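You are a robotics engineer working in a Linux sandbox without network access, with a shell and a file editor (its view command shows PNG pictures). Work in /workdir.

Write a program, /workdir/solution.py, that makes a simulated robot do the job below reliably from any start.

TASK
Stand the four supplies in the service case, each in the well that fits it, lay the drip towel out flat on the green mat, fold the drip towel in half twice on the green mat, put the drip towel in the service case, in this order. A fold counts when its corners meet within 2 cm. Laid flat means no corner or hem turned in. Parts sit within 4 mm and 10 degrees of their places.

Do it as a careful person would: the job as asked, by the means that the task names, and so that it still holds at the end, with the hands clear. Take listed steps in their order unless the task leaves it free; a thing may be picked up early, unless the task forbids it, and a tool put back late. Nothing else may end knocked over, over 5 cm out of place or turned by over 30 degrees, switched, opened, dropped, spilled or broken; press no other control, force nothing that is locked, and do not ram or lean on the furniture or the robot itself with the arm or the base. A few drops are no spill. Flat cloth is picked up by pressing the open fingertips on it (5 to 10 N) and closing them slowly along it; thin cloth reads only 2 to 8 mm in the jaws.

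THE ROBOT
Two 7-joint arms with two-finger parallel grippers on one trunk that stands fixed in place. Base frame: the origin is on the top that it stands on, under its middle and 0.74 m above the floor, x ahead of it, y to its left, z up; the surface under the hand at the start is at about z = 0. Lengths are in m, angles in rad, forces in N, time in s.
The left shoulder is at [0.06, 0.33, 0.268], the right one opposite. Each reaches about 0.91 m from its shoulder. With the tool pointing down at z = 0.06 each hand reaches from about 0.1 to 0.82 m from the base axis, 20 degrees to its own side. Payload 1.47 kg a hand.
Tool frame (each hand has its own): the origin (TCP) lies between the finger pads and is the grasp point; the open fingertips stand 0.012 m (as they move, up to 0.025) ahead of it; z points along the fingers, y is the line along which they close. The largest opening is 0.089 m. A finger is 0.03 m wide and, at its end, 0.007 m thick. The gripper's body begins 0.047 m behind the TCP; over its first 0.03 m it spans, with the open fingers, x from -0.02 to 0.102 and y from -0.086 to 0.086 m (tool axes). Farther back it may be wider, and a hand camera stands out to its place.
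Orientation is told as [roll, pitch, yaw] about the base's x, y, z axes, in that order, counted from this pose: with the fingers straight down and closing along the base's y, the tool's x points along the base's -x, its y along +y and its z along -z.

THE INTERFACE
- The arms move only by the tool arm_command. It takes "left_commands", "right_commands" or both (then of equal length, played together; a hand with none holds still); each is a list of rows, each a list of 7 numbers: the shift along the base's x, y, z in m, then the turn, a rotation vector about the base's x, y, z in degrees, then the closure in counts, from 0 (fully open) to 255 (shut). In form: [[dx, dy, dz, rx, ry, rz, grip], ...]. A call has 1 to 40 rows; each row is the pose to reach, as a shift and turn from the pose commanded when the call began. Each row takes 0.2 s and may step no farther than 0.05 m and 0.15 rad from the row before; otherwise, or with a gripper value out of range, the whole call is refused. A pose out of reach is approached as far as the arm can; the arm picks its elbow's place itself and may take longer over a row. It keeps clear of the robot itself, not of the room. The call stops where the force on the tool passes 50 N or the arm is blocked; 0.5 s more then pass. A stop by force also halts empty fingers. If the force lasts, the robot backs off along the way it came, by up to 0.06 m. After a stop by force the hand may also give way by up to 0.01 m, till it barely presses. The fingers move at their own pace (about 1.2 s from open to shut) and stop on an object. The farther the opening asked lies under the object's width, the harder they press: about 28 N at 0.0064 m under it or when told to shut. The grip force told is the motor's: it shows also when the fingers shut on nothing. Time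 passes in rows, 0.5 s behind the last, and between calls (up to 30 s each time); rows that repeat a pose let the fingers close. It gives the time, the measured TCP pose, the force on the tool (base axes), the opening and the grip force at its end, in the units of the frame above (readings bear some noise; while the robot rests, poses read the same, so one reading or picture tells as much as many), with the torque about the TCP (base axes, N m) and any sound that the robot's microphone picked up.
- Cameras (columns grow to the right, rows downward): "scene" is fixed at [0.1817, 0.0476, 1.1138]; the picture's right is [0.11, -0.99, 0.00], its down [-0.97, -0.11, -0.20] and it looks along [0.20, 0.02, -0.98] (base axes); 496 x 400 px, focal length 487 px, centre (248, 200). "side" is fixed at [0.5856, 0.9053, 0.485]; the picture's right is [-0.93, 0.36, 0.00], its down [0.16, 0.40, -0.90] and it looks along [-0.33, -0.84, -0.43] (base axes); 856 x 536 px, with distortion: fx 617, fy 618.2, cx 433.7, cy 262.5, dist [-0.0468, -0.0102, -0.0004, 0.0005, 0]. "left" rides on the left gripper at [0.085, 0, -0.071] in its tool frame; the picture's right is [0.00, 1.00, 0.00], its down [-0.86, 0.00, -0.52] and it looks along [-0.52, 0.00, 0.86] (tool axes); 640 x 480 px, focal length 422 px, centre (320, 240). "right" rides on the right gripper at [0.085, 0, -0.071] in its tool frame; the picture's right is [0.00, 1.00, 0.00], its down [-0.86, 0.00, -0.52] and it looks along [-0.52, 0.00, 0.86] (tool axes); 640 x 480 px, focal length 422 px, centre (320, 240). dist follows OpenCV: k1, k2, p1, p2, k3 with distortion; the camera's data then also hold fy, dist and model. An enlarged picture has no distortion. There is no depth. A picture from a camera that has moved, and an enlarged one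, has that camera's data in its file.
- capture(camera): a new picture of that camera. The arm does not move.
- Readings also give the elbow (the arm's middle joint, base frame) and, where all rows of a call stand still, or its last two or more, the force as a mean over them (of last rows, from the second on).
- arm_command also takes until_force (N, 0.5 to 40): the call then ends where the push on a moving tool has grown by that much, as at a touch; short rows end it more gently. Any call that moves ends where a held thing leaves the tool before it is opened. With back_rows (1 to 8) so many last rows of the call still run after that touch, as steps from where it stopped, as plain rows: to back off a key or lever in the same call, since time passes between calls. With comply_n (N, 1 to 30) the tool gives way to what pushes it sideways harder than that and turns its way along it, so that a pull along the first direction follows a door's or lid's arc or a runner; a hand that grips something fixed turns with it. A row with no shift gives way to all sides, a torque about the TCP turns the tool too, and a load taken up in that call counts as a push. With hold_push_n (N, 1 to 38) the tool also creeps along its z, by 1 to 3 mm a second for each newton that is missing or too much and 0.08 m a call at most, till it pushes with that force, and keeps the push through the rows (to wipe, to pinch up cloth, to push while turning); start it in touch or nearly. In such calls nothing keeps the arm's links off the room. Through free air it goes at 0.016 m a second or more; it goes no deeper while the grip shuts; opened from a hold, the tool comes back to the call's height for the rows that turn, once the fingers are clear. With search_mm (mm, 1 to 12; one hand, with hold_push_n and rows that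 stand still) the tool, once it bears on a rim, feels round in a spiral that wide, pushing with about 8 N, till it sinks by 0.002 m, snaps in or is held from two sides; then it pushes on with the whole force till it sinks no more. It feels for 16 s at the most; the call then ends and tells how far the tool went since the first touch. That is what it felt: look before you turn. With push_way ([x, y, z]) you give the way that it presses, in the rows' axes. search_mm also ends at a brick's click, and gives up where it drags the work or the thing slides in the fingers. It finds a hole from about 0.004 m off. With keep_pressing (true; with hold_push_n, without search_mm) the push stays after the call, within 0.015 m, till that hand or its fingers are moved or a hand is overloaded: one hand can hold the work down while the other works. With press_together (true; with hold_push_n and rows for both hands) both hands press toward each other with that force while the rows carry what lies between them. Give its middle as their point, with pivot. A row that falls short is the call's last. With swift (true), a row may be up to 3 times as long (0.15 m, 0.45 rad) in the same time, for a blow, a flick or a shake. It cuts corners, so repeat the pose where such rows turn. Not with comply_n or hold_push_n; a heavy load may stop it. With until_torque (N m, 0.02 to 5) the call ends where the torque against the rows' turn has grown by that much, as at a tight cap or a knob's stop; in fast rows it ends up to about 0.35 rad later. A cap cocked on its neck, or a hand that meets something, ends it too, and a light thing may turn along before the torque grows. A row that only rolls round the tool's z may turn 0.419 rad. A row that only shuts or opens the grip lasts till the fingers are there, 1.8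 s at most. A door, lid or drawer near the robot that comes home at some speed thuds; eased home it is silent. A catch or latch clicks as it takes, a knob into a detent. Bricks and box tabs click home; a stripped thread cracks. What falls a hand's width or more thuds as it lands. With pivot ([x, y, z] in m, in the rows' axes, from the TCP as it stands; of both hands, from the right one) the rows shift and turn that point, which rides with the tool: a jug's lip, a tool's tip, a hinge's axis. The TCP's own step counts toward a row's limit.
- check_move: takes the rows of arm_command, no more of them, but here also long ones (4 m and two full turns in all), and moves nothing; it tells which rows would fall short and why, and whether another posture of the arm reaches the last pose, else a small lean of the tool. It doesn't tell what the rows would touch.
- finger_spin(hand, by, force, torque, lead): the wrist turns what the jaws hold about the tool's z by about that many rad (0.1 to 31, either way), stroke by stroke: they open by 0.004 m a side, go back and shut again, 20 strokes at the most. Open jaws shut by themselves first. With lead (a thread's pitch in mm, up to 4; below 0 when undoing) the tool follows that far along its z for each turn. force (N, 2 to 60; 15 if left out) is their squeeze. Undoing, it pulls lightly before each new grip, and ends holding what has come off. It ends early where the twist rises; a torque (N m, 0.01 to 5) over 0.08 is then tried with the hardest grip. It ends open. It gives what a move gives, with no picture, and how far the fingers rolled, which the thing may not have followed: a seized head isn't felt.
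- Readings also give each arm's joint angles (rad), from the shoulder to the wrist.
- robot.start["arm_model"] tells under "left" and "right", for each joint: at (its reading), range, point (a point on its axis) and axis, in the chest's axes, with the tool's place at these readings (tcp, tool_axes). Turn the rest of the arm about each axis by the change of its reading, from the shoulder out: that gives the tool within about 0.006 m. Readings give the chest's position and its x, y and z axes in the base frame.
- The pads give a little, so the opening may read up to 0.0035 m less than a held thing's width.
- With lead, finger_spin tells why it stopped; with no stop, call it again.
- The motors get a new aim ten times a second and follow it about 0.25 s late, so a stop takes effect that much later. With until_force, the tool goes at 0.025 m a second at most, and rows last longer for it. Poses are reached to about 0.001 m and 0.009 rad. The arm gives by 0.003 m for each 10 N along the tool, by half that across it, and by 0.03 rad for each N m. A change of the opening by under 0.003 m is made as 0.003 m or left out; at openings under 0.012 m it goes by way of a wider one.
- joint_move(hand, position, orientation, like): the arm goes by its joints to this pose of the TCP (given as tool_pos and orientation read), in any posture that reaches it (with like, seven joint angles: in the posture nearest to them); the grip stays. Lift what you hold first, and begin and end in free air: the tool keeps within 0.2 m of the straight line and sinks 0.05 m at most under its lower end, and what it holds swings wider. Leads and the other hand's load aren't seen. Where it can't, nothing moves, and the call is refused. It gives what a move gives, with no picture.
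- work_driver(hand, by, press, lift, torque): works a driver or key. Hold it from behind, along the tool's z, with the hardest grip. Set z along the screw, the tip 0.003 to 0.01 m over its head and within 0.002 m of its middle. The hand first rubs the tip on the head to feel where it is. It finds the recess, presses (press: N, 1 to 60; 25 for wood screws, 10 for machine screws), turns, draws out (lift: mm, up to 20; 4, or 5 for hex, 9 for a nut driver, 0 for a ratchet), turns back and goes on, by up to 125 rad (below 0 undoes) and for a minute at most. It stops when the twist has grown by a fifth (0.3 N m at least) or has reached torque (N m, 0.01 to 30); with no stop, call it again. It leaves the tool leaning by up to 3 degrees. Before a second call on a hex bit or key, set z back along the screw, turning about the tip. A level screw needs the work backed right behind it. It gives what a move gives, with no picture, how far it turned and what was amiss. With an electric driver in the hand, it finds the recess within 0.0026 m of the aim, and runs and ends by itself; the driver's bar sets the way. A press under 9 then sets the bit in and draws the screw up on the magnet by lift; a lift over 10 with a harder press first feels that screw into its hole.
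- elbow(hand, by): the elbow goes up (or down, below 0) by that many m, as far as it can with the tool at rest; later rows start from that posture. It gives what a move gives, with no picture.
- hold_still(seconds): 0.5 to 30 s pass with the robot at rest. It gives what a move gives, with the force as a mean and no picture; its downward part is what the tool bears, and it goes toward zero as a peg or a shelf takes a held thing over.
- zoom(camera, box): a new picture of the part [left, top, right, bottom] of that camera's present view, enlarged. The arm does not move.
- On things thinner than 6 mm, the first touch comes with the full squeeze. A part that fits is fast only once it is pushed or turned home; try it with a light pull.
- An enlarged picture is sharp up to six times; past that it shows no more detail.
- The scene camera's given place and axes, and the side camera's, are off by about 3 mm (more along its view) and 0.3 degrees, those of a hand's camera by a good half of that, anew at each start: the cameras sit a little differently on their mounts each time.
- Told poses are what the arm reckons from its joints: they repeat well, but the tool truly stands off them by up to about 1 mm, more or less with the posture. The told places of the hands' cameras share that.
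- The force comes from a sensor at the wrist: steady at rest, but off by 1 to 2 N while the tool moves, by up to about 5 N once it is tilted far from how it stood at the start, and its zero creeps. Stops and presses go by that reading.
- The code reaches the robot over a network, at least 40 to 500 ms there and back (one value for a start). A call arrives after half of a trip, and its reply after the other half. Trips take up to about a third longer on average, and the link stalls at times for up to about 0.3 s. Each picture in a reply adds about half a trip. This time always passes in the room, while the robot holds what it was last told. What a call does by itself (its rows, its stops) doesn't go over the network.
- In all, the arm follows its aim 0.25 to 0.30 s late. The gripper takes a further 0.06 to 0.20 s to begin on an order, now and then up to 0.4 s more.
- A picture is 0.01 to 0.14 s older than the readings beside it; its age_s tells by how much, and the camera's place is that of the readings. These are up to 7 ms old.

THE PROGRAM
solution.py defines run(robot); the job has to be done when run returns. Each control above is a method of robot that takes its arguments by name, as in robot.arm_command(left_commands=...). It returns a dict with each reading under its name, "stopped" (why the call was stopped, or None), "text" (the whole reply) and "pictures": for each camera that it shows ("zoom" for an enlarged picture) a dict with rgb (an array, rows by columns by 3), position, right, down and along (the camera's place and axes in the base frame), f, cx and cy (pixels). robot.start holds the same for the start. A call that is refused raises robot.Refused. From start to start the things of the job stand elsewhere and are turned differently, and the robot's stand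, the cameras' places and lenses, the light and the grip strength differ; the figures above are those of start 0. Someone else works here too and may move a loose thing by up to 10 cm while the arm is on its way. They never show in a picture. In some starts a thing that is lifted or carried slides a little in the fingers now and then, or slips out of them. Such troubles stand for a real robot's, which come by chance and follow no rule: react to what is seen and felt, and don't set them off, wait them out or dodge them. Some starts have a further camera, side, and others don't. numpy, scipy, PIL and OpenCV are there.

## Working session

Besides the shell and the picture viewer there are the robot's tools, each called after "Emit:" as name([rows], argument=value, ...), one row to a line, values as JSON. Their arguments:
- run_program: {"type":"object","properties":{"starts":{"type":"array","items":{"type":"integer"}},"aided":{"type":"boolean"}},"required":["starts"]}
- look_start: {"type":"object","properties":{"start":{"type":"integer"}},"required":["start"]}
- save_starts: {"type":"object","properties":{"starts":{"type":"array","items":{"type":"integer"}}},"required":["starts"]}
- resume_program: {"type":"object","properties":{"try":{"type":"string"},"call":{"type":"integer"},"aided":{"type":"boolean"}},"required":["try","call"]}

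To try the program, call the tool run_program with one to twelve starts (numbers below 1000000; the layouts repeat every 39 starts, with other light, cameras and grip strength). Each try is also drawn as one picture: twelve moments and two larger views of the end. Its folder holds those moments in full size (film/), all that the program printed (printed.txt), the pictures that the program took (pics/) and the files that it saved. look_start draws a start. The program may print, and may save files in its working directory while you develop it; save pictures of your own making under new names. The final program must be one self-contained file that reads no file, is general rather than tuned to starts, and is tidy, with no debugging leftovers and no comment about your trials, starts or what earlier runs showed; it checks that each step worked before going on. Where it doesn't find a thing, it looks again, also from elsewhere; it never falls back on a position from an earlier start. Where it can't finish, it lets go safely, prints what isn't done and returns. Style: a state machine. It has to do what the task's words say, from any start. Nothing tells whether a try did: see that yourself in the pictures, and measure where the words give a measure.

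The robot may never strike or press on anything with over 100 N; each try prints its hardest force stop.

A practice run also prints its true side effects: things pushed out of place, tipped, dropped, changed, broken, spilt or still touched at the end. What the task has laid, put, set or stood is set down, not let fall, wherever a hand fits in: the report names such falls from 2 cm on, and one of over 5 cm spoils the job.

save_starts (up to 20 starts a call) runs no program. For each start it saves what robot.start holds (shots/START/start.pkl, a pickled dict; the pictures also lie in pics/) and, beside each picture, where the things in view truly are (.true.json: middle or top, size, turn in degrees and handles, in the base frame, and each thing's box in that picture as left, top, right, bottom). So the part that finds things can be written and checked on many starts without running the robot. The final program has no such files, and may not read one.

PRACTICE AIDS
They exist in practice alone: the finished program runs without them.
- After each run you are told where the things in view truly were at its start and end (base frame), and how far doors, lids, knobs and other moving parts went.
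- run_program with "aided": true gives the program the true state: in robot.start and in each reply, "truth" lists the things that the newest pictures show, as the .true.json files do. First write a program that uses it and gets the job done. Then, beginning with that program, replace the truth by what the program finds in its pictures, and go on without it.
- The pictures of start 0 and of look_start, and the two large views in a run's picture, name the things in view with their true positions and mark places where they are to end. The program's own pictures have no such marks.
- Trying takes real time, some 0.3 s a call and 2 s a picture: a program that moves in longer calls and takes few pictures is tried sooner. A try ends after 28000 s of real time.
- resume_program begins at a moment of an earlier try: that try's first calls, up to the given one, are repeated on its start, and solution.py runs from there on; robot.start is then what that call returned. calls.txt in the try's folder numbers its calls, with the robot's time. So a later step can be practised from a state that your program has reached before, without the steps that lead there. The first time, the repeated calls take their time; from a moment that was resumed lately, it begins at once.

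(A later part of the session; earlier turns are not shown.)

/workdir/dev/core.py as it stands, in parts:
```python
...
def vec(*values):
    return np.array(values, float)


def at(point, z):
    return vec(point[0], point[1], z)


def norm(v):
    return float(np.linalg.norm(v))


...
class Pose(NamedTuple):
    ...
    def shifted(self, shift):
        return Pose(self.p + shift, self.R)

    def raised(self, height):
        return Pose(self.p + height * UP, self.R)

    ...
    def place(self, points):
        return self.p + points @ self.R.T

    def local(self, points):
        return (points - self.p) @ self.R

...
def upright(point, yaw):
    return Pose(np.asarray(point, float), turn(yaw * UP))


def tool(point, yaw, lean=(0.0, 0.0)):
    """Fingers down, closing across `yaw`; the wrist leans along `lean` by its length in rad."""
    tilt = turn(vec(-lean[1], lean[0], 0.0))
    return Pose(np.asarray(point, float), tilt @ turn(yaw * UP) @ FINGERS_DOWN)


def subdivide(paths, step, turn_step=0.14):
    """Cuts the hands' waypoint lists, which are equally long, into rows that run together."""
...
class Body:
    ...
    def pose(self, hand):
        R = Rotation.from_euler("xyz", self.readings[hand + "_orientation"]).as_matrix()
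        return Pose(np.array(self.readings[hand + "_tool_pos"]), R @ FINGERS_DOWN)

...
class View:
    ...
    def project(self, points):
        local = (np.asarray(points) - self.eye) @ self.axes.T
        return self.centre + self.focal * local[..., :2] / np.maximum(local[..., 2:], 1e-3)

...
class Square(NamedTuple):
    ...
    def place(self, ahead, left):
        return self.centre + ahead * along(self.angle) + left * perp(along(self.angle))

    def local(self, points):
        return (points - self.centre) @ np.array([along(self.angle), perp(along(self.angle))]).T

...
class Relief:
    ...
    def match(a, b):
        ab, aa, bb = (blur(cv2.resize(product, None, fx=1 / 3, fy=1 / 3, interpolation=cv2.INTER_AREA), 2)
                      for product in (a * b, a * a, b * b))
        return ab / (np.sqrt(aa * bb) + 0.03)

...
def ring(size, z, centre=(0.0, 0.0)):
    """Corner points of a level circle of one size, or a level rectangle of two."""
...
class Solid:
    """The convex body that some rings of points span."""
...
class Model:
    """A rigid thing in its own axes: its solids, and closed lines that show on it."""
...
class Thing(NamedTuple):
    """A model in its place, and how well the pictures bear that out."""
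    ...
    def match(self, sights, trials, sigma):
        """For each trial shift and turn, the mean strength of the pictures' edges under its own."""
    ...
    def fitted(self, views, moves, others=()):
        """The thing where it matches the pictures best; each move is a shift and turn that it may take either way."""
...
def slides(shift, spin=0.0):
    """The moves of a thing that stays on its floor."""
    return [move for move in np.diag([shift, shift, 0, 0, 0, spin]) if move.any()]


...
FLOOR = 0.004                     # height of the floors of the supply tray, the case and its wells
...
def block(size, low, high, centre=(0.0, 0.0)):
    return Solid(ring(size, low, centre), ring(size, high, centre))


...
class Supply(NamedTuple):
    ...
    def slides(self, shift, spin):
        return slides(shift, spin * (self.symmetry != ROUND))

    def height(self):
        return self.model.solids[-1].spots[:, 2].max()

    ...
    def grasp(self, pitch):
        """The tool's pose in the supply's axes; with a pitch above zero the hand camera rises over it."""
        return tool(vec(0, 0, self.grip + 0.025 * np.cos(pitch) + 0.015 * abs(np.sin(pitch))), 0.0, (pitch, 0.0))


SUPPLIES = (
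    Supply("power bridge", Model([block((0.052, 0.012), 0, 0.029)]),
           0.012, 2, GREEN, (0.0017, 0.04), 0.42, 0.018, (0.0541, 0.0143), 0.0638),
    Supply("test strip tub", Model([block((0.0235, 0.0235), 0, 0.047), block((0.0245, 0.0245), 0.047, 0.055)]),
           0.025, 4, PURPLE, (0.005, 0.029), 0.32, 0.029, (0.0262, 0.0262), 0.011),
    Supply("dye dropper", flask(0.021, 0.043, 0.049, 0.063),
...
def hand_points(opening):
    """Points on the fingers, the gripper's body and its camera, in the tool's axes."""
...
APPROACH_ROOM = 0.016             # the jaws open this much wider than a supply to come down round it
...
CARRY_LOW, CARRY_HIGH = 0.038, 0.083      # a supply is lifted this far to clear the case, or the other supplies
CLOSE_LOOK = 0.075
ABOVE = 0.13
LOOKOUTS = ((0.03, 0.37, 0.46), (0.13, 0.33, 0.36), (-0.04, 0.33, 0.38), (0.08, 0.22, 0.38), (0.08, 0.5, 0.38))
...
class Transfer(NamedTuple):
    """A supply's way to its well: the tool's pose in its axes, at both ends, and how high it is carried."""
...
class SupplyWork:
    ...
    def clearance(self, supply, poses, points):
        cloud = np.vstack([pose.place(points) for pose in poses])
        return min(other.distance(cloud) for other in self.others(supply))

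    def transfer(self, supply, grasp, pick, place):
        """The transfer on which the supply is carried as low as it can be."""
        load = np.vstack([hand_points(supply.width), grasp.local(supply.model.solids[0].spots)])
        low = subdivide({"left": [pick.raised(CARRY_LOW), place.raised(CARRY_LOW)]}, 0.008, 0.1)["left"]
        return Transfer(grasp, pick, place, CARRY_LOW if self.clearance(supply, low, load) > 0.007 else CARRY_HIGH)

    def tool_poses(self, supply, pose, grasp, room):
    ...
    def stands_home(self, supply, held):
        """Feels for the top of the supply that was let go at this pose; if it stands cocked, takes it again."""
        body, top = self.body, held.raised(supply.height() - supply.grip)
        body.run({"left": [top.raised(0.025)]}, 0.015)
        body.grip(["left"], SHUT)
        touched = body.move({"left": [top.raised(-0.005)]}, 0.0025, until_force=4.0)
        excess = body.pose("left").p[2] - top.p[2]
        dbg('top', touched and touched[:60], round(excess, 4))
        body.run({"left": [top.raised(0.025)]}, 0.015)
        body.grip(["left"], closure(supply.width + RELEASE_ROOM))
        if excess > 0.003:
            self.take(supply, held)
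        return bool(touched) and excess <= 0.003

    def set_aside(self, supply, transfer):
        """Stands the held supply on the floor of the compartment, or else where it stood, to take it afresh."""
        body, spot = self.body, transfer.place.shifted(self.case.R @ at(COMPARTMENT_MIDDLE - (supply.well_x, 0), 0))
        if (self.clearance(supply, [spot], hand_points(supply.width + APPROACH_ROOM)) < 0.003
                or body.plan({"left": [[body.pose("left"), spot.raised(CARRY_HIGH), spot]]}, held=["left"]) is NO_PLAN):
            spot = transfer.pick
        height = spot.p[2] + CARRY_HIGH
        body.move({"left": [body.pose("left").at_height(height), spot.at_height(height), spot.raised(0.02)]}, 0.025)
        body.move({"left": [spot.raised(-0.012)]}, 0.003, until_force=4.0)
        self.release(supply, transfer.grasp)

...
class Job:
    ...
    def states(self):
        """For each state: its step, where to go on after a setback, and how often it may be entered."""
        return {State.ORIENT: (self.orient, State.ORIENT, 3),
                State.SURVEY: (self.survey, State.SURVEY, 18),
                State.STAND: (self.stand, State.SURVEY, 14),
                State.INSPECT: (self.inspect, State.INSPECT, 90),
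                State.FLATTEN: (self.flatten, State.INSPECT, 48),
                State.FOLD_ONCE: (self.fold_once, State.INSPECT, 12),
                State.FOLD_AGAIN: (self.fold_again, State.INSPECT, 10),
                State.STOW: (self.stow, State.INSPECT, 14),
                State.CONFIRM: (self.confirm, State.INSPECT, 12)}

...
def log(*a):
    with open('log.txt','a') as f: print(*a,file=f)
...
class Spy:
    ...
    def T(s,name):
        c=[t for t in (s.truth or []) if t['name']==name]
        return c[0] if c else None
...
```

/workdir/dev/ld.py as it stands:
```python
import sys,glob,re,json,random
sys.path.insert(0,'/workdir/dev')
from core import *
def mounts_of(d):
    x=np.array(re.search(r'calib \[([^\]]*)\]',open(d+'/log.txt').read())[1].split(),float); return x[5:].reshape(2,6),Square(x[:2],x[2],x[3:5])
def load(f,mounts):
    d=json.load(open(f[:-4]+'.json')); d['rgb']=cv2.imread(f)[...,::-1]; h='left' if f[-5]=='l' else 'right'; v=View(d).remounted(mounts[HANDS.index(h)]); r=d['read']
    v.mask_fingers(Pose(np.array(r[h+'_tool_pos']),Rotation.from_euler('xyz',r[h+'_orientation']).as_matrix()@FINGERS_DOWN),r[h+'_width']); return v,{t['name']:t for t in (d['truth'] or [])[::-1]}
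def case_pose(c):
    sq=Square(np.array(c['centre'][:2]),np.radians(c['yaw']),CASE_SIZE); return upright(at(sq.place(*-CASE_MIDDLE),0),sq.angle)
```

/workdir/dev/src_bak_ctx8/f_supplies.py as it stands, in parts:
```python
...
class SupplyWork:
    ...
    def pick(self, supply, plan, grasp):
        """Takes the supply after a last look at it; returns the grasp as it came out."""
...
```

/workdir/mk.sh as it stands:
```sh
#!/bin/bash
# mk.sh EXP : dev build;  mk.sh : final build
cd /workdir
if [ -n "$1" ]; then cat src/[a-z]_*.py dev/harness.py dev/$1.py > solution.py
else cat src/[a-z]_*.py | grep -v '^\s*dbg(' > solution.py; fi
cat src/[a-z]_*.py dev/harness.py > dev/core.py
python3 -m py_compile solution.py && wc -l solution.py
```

```bash
cd /workdir/dev; cat > bz.py <<'EOF'
from ld import *
ims=[]
for d,f in (('044_start754776','x010_stand_l'),('044_start286784','x010_stand_l'),('044_start974754','x010_stand_l'),('044_start249551','x010_stand_l'),('044_start654617','x010_stand_l'),('044_start963051','x011_survey_l')):
    d='/workdir/runs/'+d+'/'; m,_=mounts_of(d); v,T=load(d+f+'.png',m); t=T['power bridge']
    P=upright(at(t['centre'],FLOOR),np.radians(t['yaw'])); u=v.project(P.raised(0.02).p).astype(int); r=int(v.focal*0.04/norm(P.p-v.eye))
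    k=480/(2*r); im=cv2.resize(np.ascontiguousarray(cv2.getRectSubPix(v.rgb,(2*r,2*r),tuple(map(float,u)))[...,::-1]),(480,480),interpolation=cv2.INTER_CUBIC)
    P=Thing(SUPPLIES[0].model,P).fitted([v],slides(0.003,0.03)).pose
    for q in [(x,0,z) for x in(-0.01,0,0.01) for z in (0.029,0.04)]:
        w=(v.project(P.place(vec(*q)))-u)*k+240; cv2.circle(im,tuple(w.astype(int).tolist()),2,(0,0,255),-1)
    ims.append(im)
cv2.imwrite('m0.png',np.vstack([np.hstack(ims[:3]),np.hstack(ims[3:])]))
EOF
python3 bz.py
```

```text
(no output)
```

View /workdir/dev/m0.png

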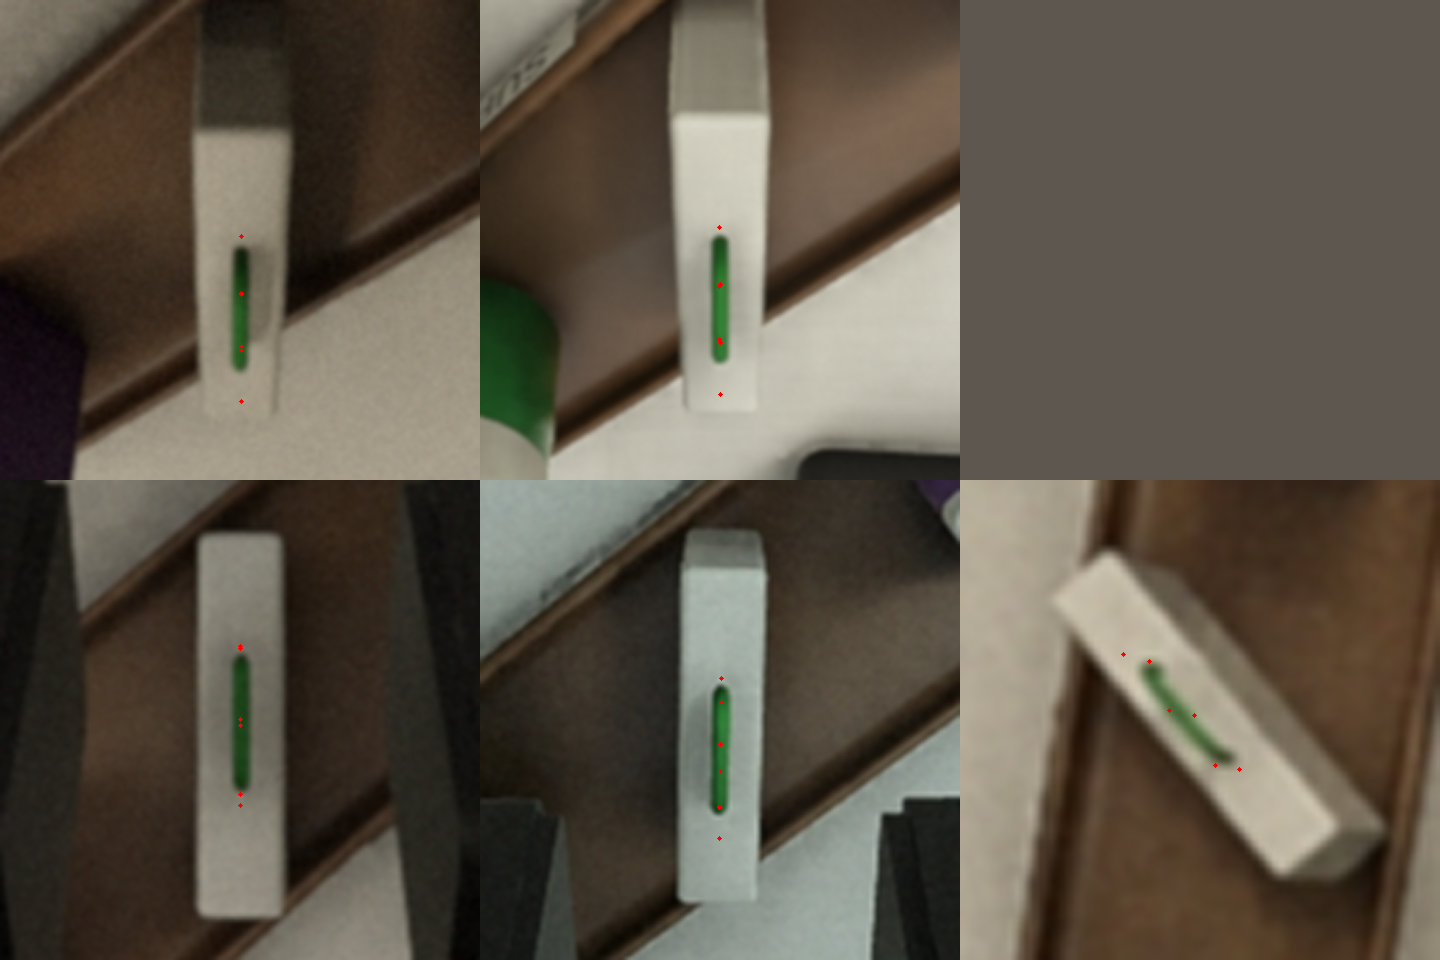

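```bash
cd /workdir/dev; cat > bf.py <<'EOF'
from ld import *
s=SUPPLIES[0]
NEW=Model([block((0.052, 0.012), 0, 0.029),Solid(ring((0.018,0.0023),0.029),ring((0.008,0.0023),0.0372))])
A=[];W=[]
for f in sorted(glob.glob('/workdir/runs/04[234]_start*/log.txt')):
    d=f[:-7]; m,_=mounts_of(d); L=open(f).read().split('\n'); k=0
    for i,l in enumerate(L):
        if re.match(r'  #\d+ x\d+',l): pic=l.split()[1]
        if l.startswith(('close look power','found power')) and '<[' in l and k<3:
            k+=1; v,T=load(d+pic+'.png',m); t=T.get('power bridge')
            if not t: continue
            P=upright(at(t['centre'],FLOOR),np.radians(t['yaw']))
            a,b=(Thing(M,P).fitted([v],slides(0.005,0.1)) for M in (s.model,NEW))
            w=[max(Thing(M,P.shifted(sh)).fitted([v],slides(0.012,0.2)).score for sh in (vec(0.03,0.02,0),vec(-0.02,0.035,0),vec(0,-0.05,0),vec(0.0,0.055,0))) for M in (s.model,NEW)]
            A.append([l.startswith('close'),a.score,b.score,*w,*(1000*P.local(a.pose.p)[:2]),*(1000*P.local(b.pose.p)[:2])])
A=np.array(A)
for c in (1,0):
    B=A[A[:,0]==c][:,1:]; print(len(B)); print(np.percentile(B,[0,5,50,95,100],axis=0)); print('rms',np.sqrt((B[:,4:]**2).mean(0)))
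EOF
python3 bf.py
```

```text
29
[[ 0.418  0.455  0.247  0.199 -2.003 -0.944 -2.06  -1.045]
 [ 0.49   0.551  0.258  0.224 -1.565 -0.84  -1.561 -0.874]
 [ 0.625  0.648  0.396  0.32   0.337 -0.066  0.338 -0.089]
 [ 0.705  0.713  0.542  0.479  1.627  0.74   1.618  0.704]
 [ 0.734  0.746  0.582  0.528  2.269  1.032  2.288  1.015]]
rms [1.047 0.526 1.044 0.522]
59
[[ 0.577  0.566  0.188  0.224 -1.484 -2.215 -1.553 -2.25 ]
 [ 0.591  0.581  0.204  0.238 -1.096 -1.597 -1.066 -1.731]
 [ 0.646  0.651  0.351  0.318  0.274  0.167  0.043 -0.092]
 [ 0.704  0.706  0.568  0.571  1.366  1.24   1.261  1.147]
 [ 0.727  0.721  0.6    0.584  1.793  1.794  1.806  1.653]]
rms [0.769 0.845 0.708 0.842]
```

```bash
cd /workdir; python3 - <<'EOF'
p='/workdir/src/f_supplies.py'; s=open(p).read()
s=s.replace('''    Supply("power bridge", Model([block((0.052, 0.012), 0, 0.029)]),''','''    Supply("power bridge",
           Model([block((0.052, 0.012), 0, 0.029), Solid(ring((0.018, 0.0023), 0.029), ring((0.008, 0.0023), 0.0374))]),''')
s=s.replace('''    def transfer(self, supply, grasp, pick, place):
        """The transfer on which the supply is carried as low as it can be."""
        load = np.vstack([hand_points(supply.width), grasp.local(supply.model.solids[0].spots)])
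        low = subdivide({"left": [pick.raised(CARRY_LOW), place.raised(CARRY_LOW)]}, 0.008, 0.1)["left"]
        return Transfer(grasp, pick, place, CARRY_LOW if self.clearance(supply, low, load) > 0.007 else CARRY_HIGH)
''','''    def transfer(self, supply, grasp, pick, place):
        """The transfer on which the supply is carried as low as it can be."""
        low = subdivide({"left": [pick.raised(CARRY_LOW), place.raised(CARRY_LOW)]}, 0.008, 0.1)["left"]
        clear = self.clearance(supply, low, supply.in_hand(grasp, 0.0)) > 0.007
        return Transfer(grasp, pick, place, CARRY_LOW if clear else CARRY_HIGH)
''')
s=s.replace('''        return tool(vec(0, 0, self.grip + 0.025 * np.cos(pitch) + 0.015 * abs(np.sin(pitch))), 0.0, (pitch, 0.0))
''','''        return tool(vec(0, 0, self.grip + 0.025 * np.cos(pitch) + 0.015 * abs(np.sin(pitch))), 0.0, (pitch, 0.0))

    def in_hand(self, grasp, room):
        """Points on the supply and on the hand round it, in the tool's axes."""
        return np.vstack([hand_points(self.width + room), grasp.local(self.model.solids[0].spots)])
''')
s=s.replace("self.clearance(supply, [spot], hand_points(supply.width + APPROACH_ROOM)) < 0.003","self.clearance(supply, [spot], supply.in_hand(transfer.grasp, APPROACH_ROOM)) < 0.01")
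s=s.replace("if excess > 0.003:","if excess > COCKED:").replace("and excess <= 0.003","and excess <= COCKED")
s=s.replace("CLOSE_LOOK = 0.075\n","COCKED = 0.003                    # a supply whose top is this much too high does not stand home\nCLOSE_LOOK = 0.075\n")
open(p,'w').write(s)
p='/workdir/src/h_job.py'; s=open(p).read()
s=s.replace("State.SURVEY, 18)","State.SURVEY, 30)").replace("State.SURVEY, 14)","State.SURVEY, 24)")
open(p,'w').write(s)
EOF
./mk.sh exp22; cd dev; python3 -c "
from core import *
print([s.height() for s in SUPPLIES])"; cat t5.py | head -50
```

```text
2213 solution.py
[np.float64(0.0374), np.float64(0.055), np.float64(0.063), np.float64(0.07)]
from fake import *
import sys
COST=[]
core.dbg=lambda t,*a:(COST.append(a[0]) if t=="enter" else print(t,*a) if t=="spread plan" and os.environ.get("D") else None)
def poly(pts):
    blob=np.zeros(MAP_SHAPE,np.uint8); cv2.fillPoly(blob,[((pts-MAP_CORNER)/MAP_CELL)[:,::-1].astype(np.int32)],1); return Shape(Outline(blob),lambda p:np.full(p.shape[:-1],0.002))
def sq(c,a,b_,ang): return poly(Square(c,ang,vec(a,b_)).corners())
core.calibrate=lambda l,m:({h:np.zeros(6) for h in HANDS},m)
STEPS=sys.argv[1].split(',')
for S in map(int,sys.argv[2:]):
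    rng=np.random.default_rng()
    R=Fake(S); b=Body(R); w=TowelWork(b); R.verbose=bool(os.environ.get("V")); R.held=0.004
    w.mat=true_mat(S); core.find_mat=lambda v:w.mat; b.keep_near(w.mat.centre)
    sw=SupplyWork(b); c=true_case(S); sw.case=upright(at(c.place(*-CASE_MIDDLE),0),c.angle); sw.things={s.name:Thing(s.model,s.well(sw.case)) for s in SUPPLIES}
    b.obstacles.update(sw.obstacles()); b.obstacles['scrap']=Square(w.mat.place(-0.16,-0.285),0,SCRAP_TRAY).wall_balls(0.025)
    tw=true0(S,'drip towel'); o=poly(np.array(tw[0]['corners'])[:,:2]) if tw else sq(w.mat.place(0.05,-0.3),0.2,0.13,0.2)
    b.pictures=lambda h:[None]*len(h)
    if os.environ.get('D'): diagnose(b)
    rem=max(0,-0.12-w.mat.place(0,w.lane())[1]); out=[]; ol=w.let_go; LG=[]
    def let_go(plan): LG.append(max(np.arccos(min(1,-P[-3].R[2,2])) for P in plan.paths.values())); P=list(plan.paths.values())[0]; LG.insert(0,np.degrees(heading(P[-3].p-P[-4].p))); w.landed=w.mat.local(np.mean([P[-3].p[:2] for P in plan.paths.values()],0))[1]; ol(plan)
    w.let_go=let_go
    def step(name,f):
        if name not in STEPS and STEPS!=['all']: return
        try:
            if name!='cal': w.watch(w.mat.place(0,-0.25) if name=='draw' else w.mat.centre)
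            t0=time.time(); n=len(COST); r=f(); out.append(f"{name} {max(COST[n:]+[0]):.1f}/{time.time()-t0:.0f}s"+(' NONE' if r is None and name[:2]=='sp' else '')+(f' lean {LG[-1]:.2f} hd {LG[0]:.0f} y{w.landed:.2f}' if name in('f2','stow') else ''))
        except Setback as e: out.append(f'{name} FAIL {e}')
    step('cal',lambda:w.align_cameras(None))
    step('draw',lambda:w.draw_out(o))
    h=w.mat.place(-0.13,-0.1); d=along(0.42); n=perp(d)
    cone=poly(np.array([h,h+0.27*d-0.1*n,h+0.37*d,h+0.27*d+0.1*n])); cone.costs[(cone.points-h)@d<0.27]=9; cone.costs[(cone.points-h)@d>0.27]*=0.3
    step('spV',lambda:w.spread(cone,9))
    step('spread',lambda:w.spread(sq(w.mat.place(0.04,-0.03),.31,.31,rng.uniform(-0.6,0.6)),3))
    step('f1',lambda:w.fold_once(sq(w.mat.place(0.02,w.lane()),.31,.31,rng.normal(0,0.05))))
    step('f2',lambda:w.fold_again(sq(w.mat.place(0.01-0.35*rem,w.lane()),.155,.31,rng.normal(-1.6*rem,0.04))))
    step('stow',lambda:w.stow(sq(w.mat.place(0.09,w.landed),.16,.16,rng.normal(0,0.04)),sw.compartment(),0.021))
    tr=sw.compartment(); step('fetch',lambda:w.draw_out(sq(tr.place(*rng.uniform(-0.015,0.015,2)),.16,.16,tr.angle+rng.normal(0,0.08))))
    print(S,' | '.join(out),flush=True)
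```

```bash
cd /workdir; cat > dev/fl.py <<'EOF'
import sys,re,glob,numpy as np
R=[]
for f in sorted(sum([glob.glob(f'runs/{r}_start*/log.txt') for r in sys.argv[1:]],[])):
    L=open(f).read().split('\n')
    for i,l in enumerate(L):
        if l.startswith('towel ') and ' d [' in l and float(l.split()[1])>0.92:
            nx=[x for x in L[i+1:i+8] if x.startswith('STATE')]; F=[x for x in L[i+1:i+4] if x.startswith('fills')]
            n=[round(1000*float(x)) for x in re.findall(r'-?\d+\.\d*(?:e-?\d+)?',F[0])] if F else ''
            d=eval(re.search(r' d (\[[^\]]*\])',l)[1])
            R.append((nx[0][6:10] if nx else '',l.split()[1],L[i+1].split()[1],f[14:20],l.split()[3],re.search(r' z (\[[^\]]*\])',l)[1],d,n))
for r in sorted(R,reverse=True): print(*r)
EOF
python3 dev/fl.py 042 043; sed -i 's/w.draw_out(o))/w.draw_out(o,sw.compartment()))/; s/tr.angle+rng.normal(0,0.08))))/tr.angle+rng.normal(0,0.08)),tr))/' dev/t5.py; cd dev; python3 t5.py fetch 0 1 2 4 9 10 13 14 17 18 20 24 25 26 27 28 29 30 33 35 37 38 | paste - - - -
```

```text
FOLD 1.0 1.009 169979 0.014 [1, 2, 11, 11] [314, 311, 311, 312, 446, 437] [5, 8, 3, 4, 2, 10, 7]
FOLD 1.0 1.000 446570 0.01 [1, 1, 1, 1] [316, 310, 311, 309, 443, 439] [7, 3, 7, 9, 6, 6, 6]
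FOLD 0.99 1.009 856153 0.013 [1, 5, 6, 1] [313, 312, 313, 315, 444, 442] [5, 5, 6, 3, 4, 5, 6]
FOLD 0.99 1.004 793640 0.014 [5, 4, 3, 2] [313, 313, 315, 313, 443, 443] [5, 6, 5, 6, 7, 4, 7]
FOLD 0.99 1.000 150072 0.014 [1, 11, 2, 1] [312, 309, 315, 311, 444, 438] [6, 4, 5, 2, 6, 7, 5]
FOLD 0.99 0.998 947609 0.01 [5, 5, 1, 10] [309, 312, 307, 313, 443, 435] [6, 4, 7, 3, 7, 8, 7]
FOLD 0.99 0.998 898339 0.016 [1, 1, 7, 5] [312, 311, 314, 311, 441, 441] [4, 8, 7, 3, 3, 8, 7]
FOLD 0.99 0.993 179784 0.014 [1, 1, 1, 1] [314, 313, 310, 310, 448, 434] [7, 2, 8, 4, 14, 4, 10]
FOLD 0.99 0.989 790955 0.014 [4, 1, 3, 1] [316, 313, 314, 311, 447, 439] [2, 5, 3, 12, 3, 9, 12]
FOLD 0.99 0.987 663555 0.016 [12, 1, 1, 1] [308, 314, 306, 309, 436, 439] [4, 2, 8, 10, 7, 6, 7]
FOLD 0.98 1.005 351946 0.015 [1, 3, 6, 12] [309, 314, 315, 311, 446, 437] [5, 9, 6, 3, 3, 12, 10]
FOLD 0.98 1.004 689817 0.014 [10, 1, 4, 1] [312, 307, 314, 315, 444, 439] [7, 9, 6, 9, 3, 14, 12]
FOLD 0.98 1.001 793640 0.015 [13, 1, 1, 3] [309, 310, 316, 310, 444, 437] [5, 9, 12, 1, 6, 6, 8]
FOLD 0.98 0.999 735965 0.014 [2, 5, 11, 1] [314, 313, 309, 314, 443, 441] [4, 3, 5, 5, 5, 6, 4]
FOLD 0.98 0.999 689817 0.017 [1, 12, 4, 1] [307, 308, 312, 314, 443, 435] [6, 5, 8, 6, 5, 6, 7]
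FOLD 0.98 0.996 181302 0.015 [1, 1, 12, 1] [312, 309, 307, 313, 444, 434] [5, 10, 6, 9, 2, 13, 10]
FOLD 0.98 0.995 903810 0.014 [3, 3, 7, 1] [315, 309, 314, 312, 446, 438] [4, 3, 6, 3, 9, 3, 6]
FOLD 0.98 0.995 856153 0.016 [13, 1, 1, 9] [310, 314, 315, 312, 443, 441] [4, 7, 7, 3, 1, 8, 8]
FOLD 0.98 0.994 70974/ 0.014 [8, 1, 1, 5] [313, 313, 314, 315, 445, 442] [4, 4, 7, 3, 4, 6, 9]
FOLD 0.98 0.993 804766 0.013 [3, 1, 8, 13] [302, 315, 304, 312, 439, 433] [8, 4, 6, 5, 3, 11, 12]
FOLD 0.98 0.993 282234 0.013 [7, 1, 3, 1] [311, 312, 307, 312, 444, 435] [5, 2, 3, 8, 3, 10, 8]
FOLD 0.98 0.991 828803 0.016 [1, 1, 4, 9] [311, 315, 307, 310, 439, 440] [4, 5, 6, 8, 3, 7, 9]
FOLD 0.98 0.991 349946 0.015 [1, 5, 4, 1] [311, 308, 312, 312, 443, 436] [4, 3, 9, 5, 6, 4, 7]
FOLD 0.98 0.990 349946 0.014 [10, 1, 1, 3] [309, 313, 312, 314, 438, 444] [3, 5, 5, 9, 6, 6, 9]
FOLD 0.98 0.981 390472 0.014 [1, 1, 2, 1] [315, 314, 303, 307, 442, 434] [3, 2, 7, 8, 14, 5, 12]
FOLD 0.98 0.979 390472 0.016 [3, 1, 3, 1] [307, 313, 311, 314, 448, 432] [3, 4, 10, 3, 14, 2, 10]
FOLD 0.98 0.974 828803 0.011 [6, 1, 4, 1] [312, 310, 308, 308, 448, 427] [3, 5, 10, 2, 16, 3, 11]
FOLD 0.97 0.993 747335 0.017 [14, 12, 1, 3] [313, 310, 313, 312, 444, 438] [3, 12, 5, 2, 1, 12, 11]
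FOLD 0.97 0.990 947609 0.016 [1, 3, 12, 13] [311, 311, 314, 310, 444, 438] [3, 11, 9, 3, 1, 8, 12]
FOLD 0.97 0.988 446570 0.012 [9, 1, 1, 8] [308, 308, 311, 305, 442, 430] [2, 6, 10, 6, 11, 3, 8]
FOLD 0.97 0.987 217321 0.016 [5, 1, 13, 10] [313, 313, 309, 309, 439, 439] [5, 6, 6, 2, 6, 4, 12]
FOLD 0.97 0.986 169979 0.018 [10, 1, 1, 18] [313, 314, 309, 306, 443, 436] [5, 5, 5, 2, 2, 7, 9]
FOLD 0.97 0.984 747335 0.018 [5, 1, 10, 18] [311, 310, 298, 298, 438, 423] [4, 3, 6, 10, 4, 9, 8]
FOLD 0.97 0.983 898339 0.017 [1, 2, 6, 16] [317, 311, 310, 308, 444, 437] [2, 8, 5, 2, 3, 7, 12]
FOLD 0.97 0.983 282234 0.018 [1, 1, 9, 2] [313, 311, 302, 315, 447, 430] [5, 7, 3, 16, 2, 11, 15]
FOLD 0.97 0.969 790955 0.017 [11, 11, 8, 1] [312, 311, 315, 308, 441, 440] [3, 3, 1, 3, 4, 8, 14]
FOLD 0.96 0.984 324273 0.019 [7, 1, 10, 1] [312, 314, 302, 311, 442, 434] [4, 5, 7, 2, 16, 6, 13]
FOLD 0.96 0.979 804766 0.017 [4, 1, 9, 6] [314, 313, 314, 293, 436, 437] [6, 3, 6, 12, 11, 1, 10]
FOLD 0.96 0.977 217321 0.017 [2, 12, 11, 2] [312, 312, 309, 315, 444, 438] [2, 7, 4, 2, 1, 8, 15]
FOLD 0.96 0.969 181302 0.016 [1, 1, 1, 1] [313, 309, 303, 304, 440, 429] [2, 1, 4, 13, 8, 7, 12]
FLAT 0.99 0.982 790955 0.009 [3, 1, 3, 1] [313, 312, 315, 312, 447, 438] 
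FLAT 0.98 1.003 181302 0.016 [6, 4, 1, 16] [313, 309, 316, 305, 445, 434] [12, 16, 18, 3, 8, 11, 19]
FLAT 0.98 0.986 747335 0.017 [1, 17, 1, 1] [293, 287, 313, 310, 441, 408] [3, 5, 7, 5, 21, 9, 15]
FLAT 0.98 0.984 663555 0.016 [1, 8, 10, 15] [310, 309, 312, 308, 446, 430] 
FLAT 0.97 0.979 282234 0.019 [1, 1, 11, 1] [313, 312, 299, 312, 445, 429] [5, 9, 4, 21, 2, 11, 18]
FLAT 0.97 0.976 747335 0.019 [1, 1, 6, 18] [314, 313, 270, 256, 447, 358] [6, 7, 8, 3, 51, 4, 37]
FLAT 0.97 0.976 663555 0.017 [9, 8, 2, 1] [312, 309, 313, 302, 441, 433] [2, 4, 6, 17, 7, 10, 12]
FLAT 0.97 0.974 663555 0.02 [1, 1, 12, 11] [310, 289, 310, 310, 439, 424] [3, 4, 6, 2, 23, 7, 18]
FLAT 0.96 0.973 663555 0.025 [13, 25, 4, 1] [305, 294, 312, 308, 443, 419] [4, 4, 11, 2, 23, 3, 18]
FLAT 0.96 0.971 747335 0.017 [16, 8, 1, 3] [308, 310, 311, 305, 435, 437] [2, 5, 5, 3, 6, 7, 18]
FLAT 0.96 0.970 828803 0.015 [6, 3, 1, 1] [265, 251, 314, 311, 443, 353] [3, 4, 5, 48, 3, 9, 34]
FLAT 0.96 0.965 735965 0.016 [1, 1, 1, 8] [312, 313, 281, 312, 424, 437] 
FLAT 0.96 0.960 349946 0.017 [1, 1, 9, 1] [314, 311, 268, 250, 437, 363] 
FLAT 0.96 0.956 790955 0.013 [1, 4, 4, 6] [310, 312, 315, 294, 439, 432] 
FLAT 0.96 0.955 282234 0.02 [1, 10, 8, 4] [315, 309, 261, 263, 443, 359] 
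FLAT 0.95 0.977 689817 0.024 [3, 24, 7, 1] [303, 289, 314, 307, 436, 421] 
FLAT 0.95 0.964 856153 0.019 [1, 7, 11, 1] [265, 259, 312, 315, 444, 360] 
FLAT 0.95 0.964 70974/ 0.015 [4, 2, 14, 1] [249, 251, 310, 313, 444, 333] 
FLAT 0.95 0.962 446570 0.018 [1, 16, 13, 2] [276, 248, 305, 310, 437, 360] 
FLAT 0.95 0.950 169979 0.018 [5, 5, 1, 2] [243, 243, 313, 316, 449, 314] 
FLAT 0.94 0.955 898339 0.02 [8, 1, 1, 1] [297, 311, 314, 280, 416, 433] 
FLAT 0.94 0.941 903810 0.017 [1, 1, 1, 1] [312, 310, 266, 225, 441, 329] 
FLAT 0.94 0.938 282234 0.017 [1, 2, 4, 1] [297, 233, 314, 313, 436, 376] 
FLAT 0.93 0.948 793640 0.019 [1, 2, 7, 1] [248, 250, 314, 296, 439, 329] 
0 fetch 3.8/2s	1 fetch 2.5/2s	2 fetch 5.4/3s	4 fetch 2.4/2s
9 fetch 3.9/1s	10 fetch 2.2/2s	13 fetch 1.4/2s	14 fetch 2.4/3s
17 fetch 3.4/2s	18 fetch 2.3/1s	20 fetch 6.0/2s	24 fetch 4.3/1s
25 fetch 2.7/2s	26 fetch 1.7/1s	27 fetch 4.1/2s	28 fetch 2.6/2s
29 fetch 3.4/2s	30 fetch 2.5/2s	33 fetch 2.5/3s	35 fetch 2.4/3s
37 fetch 3.9/2s	38 fetch 2.5/2s		
```

```bash
cd /workdir; ls; wc -l src/*.py; cat mk.sh; ls runs | tail -30
```

```text
__pycache__
dev
mk.sh
pics
runs
shots
solution.py
src
start0
   127 src/a_geometry.py
   159 src/b_arm.py
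   254 src/c_body.py
   288 src/d_vision.py
   174 src/e_models.py
   371 src/f_supplies.py
   506 src/g_towel.py
   172 src/h_job.py
  2051 total
#!/bin/bash
# mk.sh EXP : dev build;  mk.sh : final build
cd /workdir
if [ -n "$1" ]; then cat src/[a-z]_*.py dev/harness.py dev/$1.py > solution.py
else cat src/[a-z]_*.py | grep -v '^\s*dbg(' > solution.py; fi
cat src/[a-z]_*.py dev/harness.py > dev/core.py
python3 -m py_compile solution.py && wc -l solution.py
042_start390472
042_start70974
042_start735965
042_start793640
042_start856153
042_start903810
043_start179784
043_start282234
043_start349946
043_start446570
043_start663555
043_start689817
043_start747335
043_start790955
043_start804766
043_start828803
043_start898339
043_start947609
044_start153166
044_start249551
044_start286784
044_start618695
044_start630367
044_start654617
044_start754776
044_start796653
044_start931472
044_start960262
044_start963051
044_start974754
```

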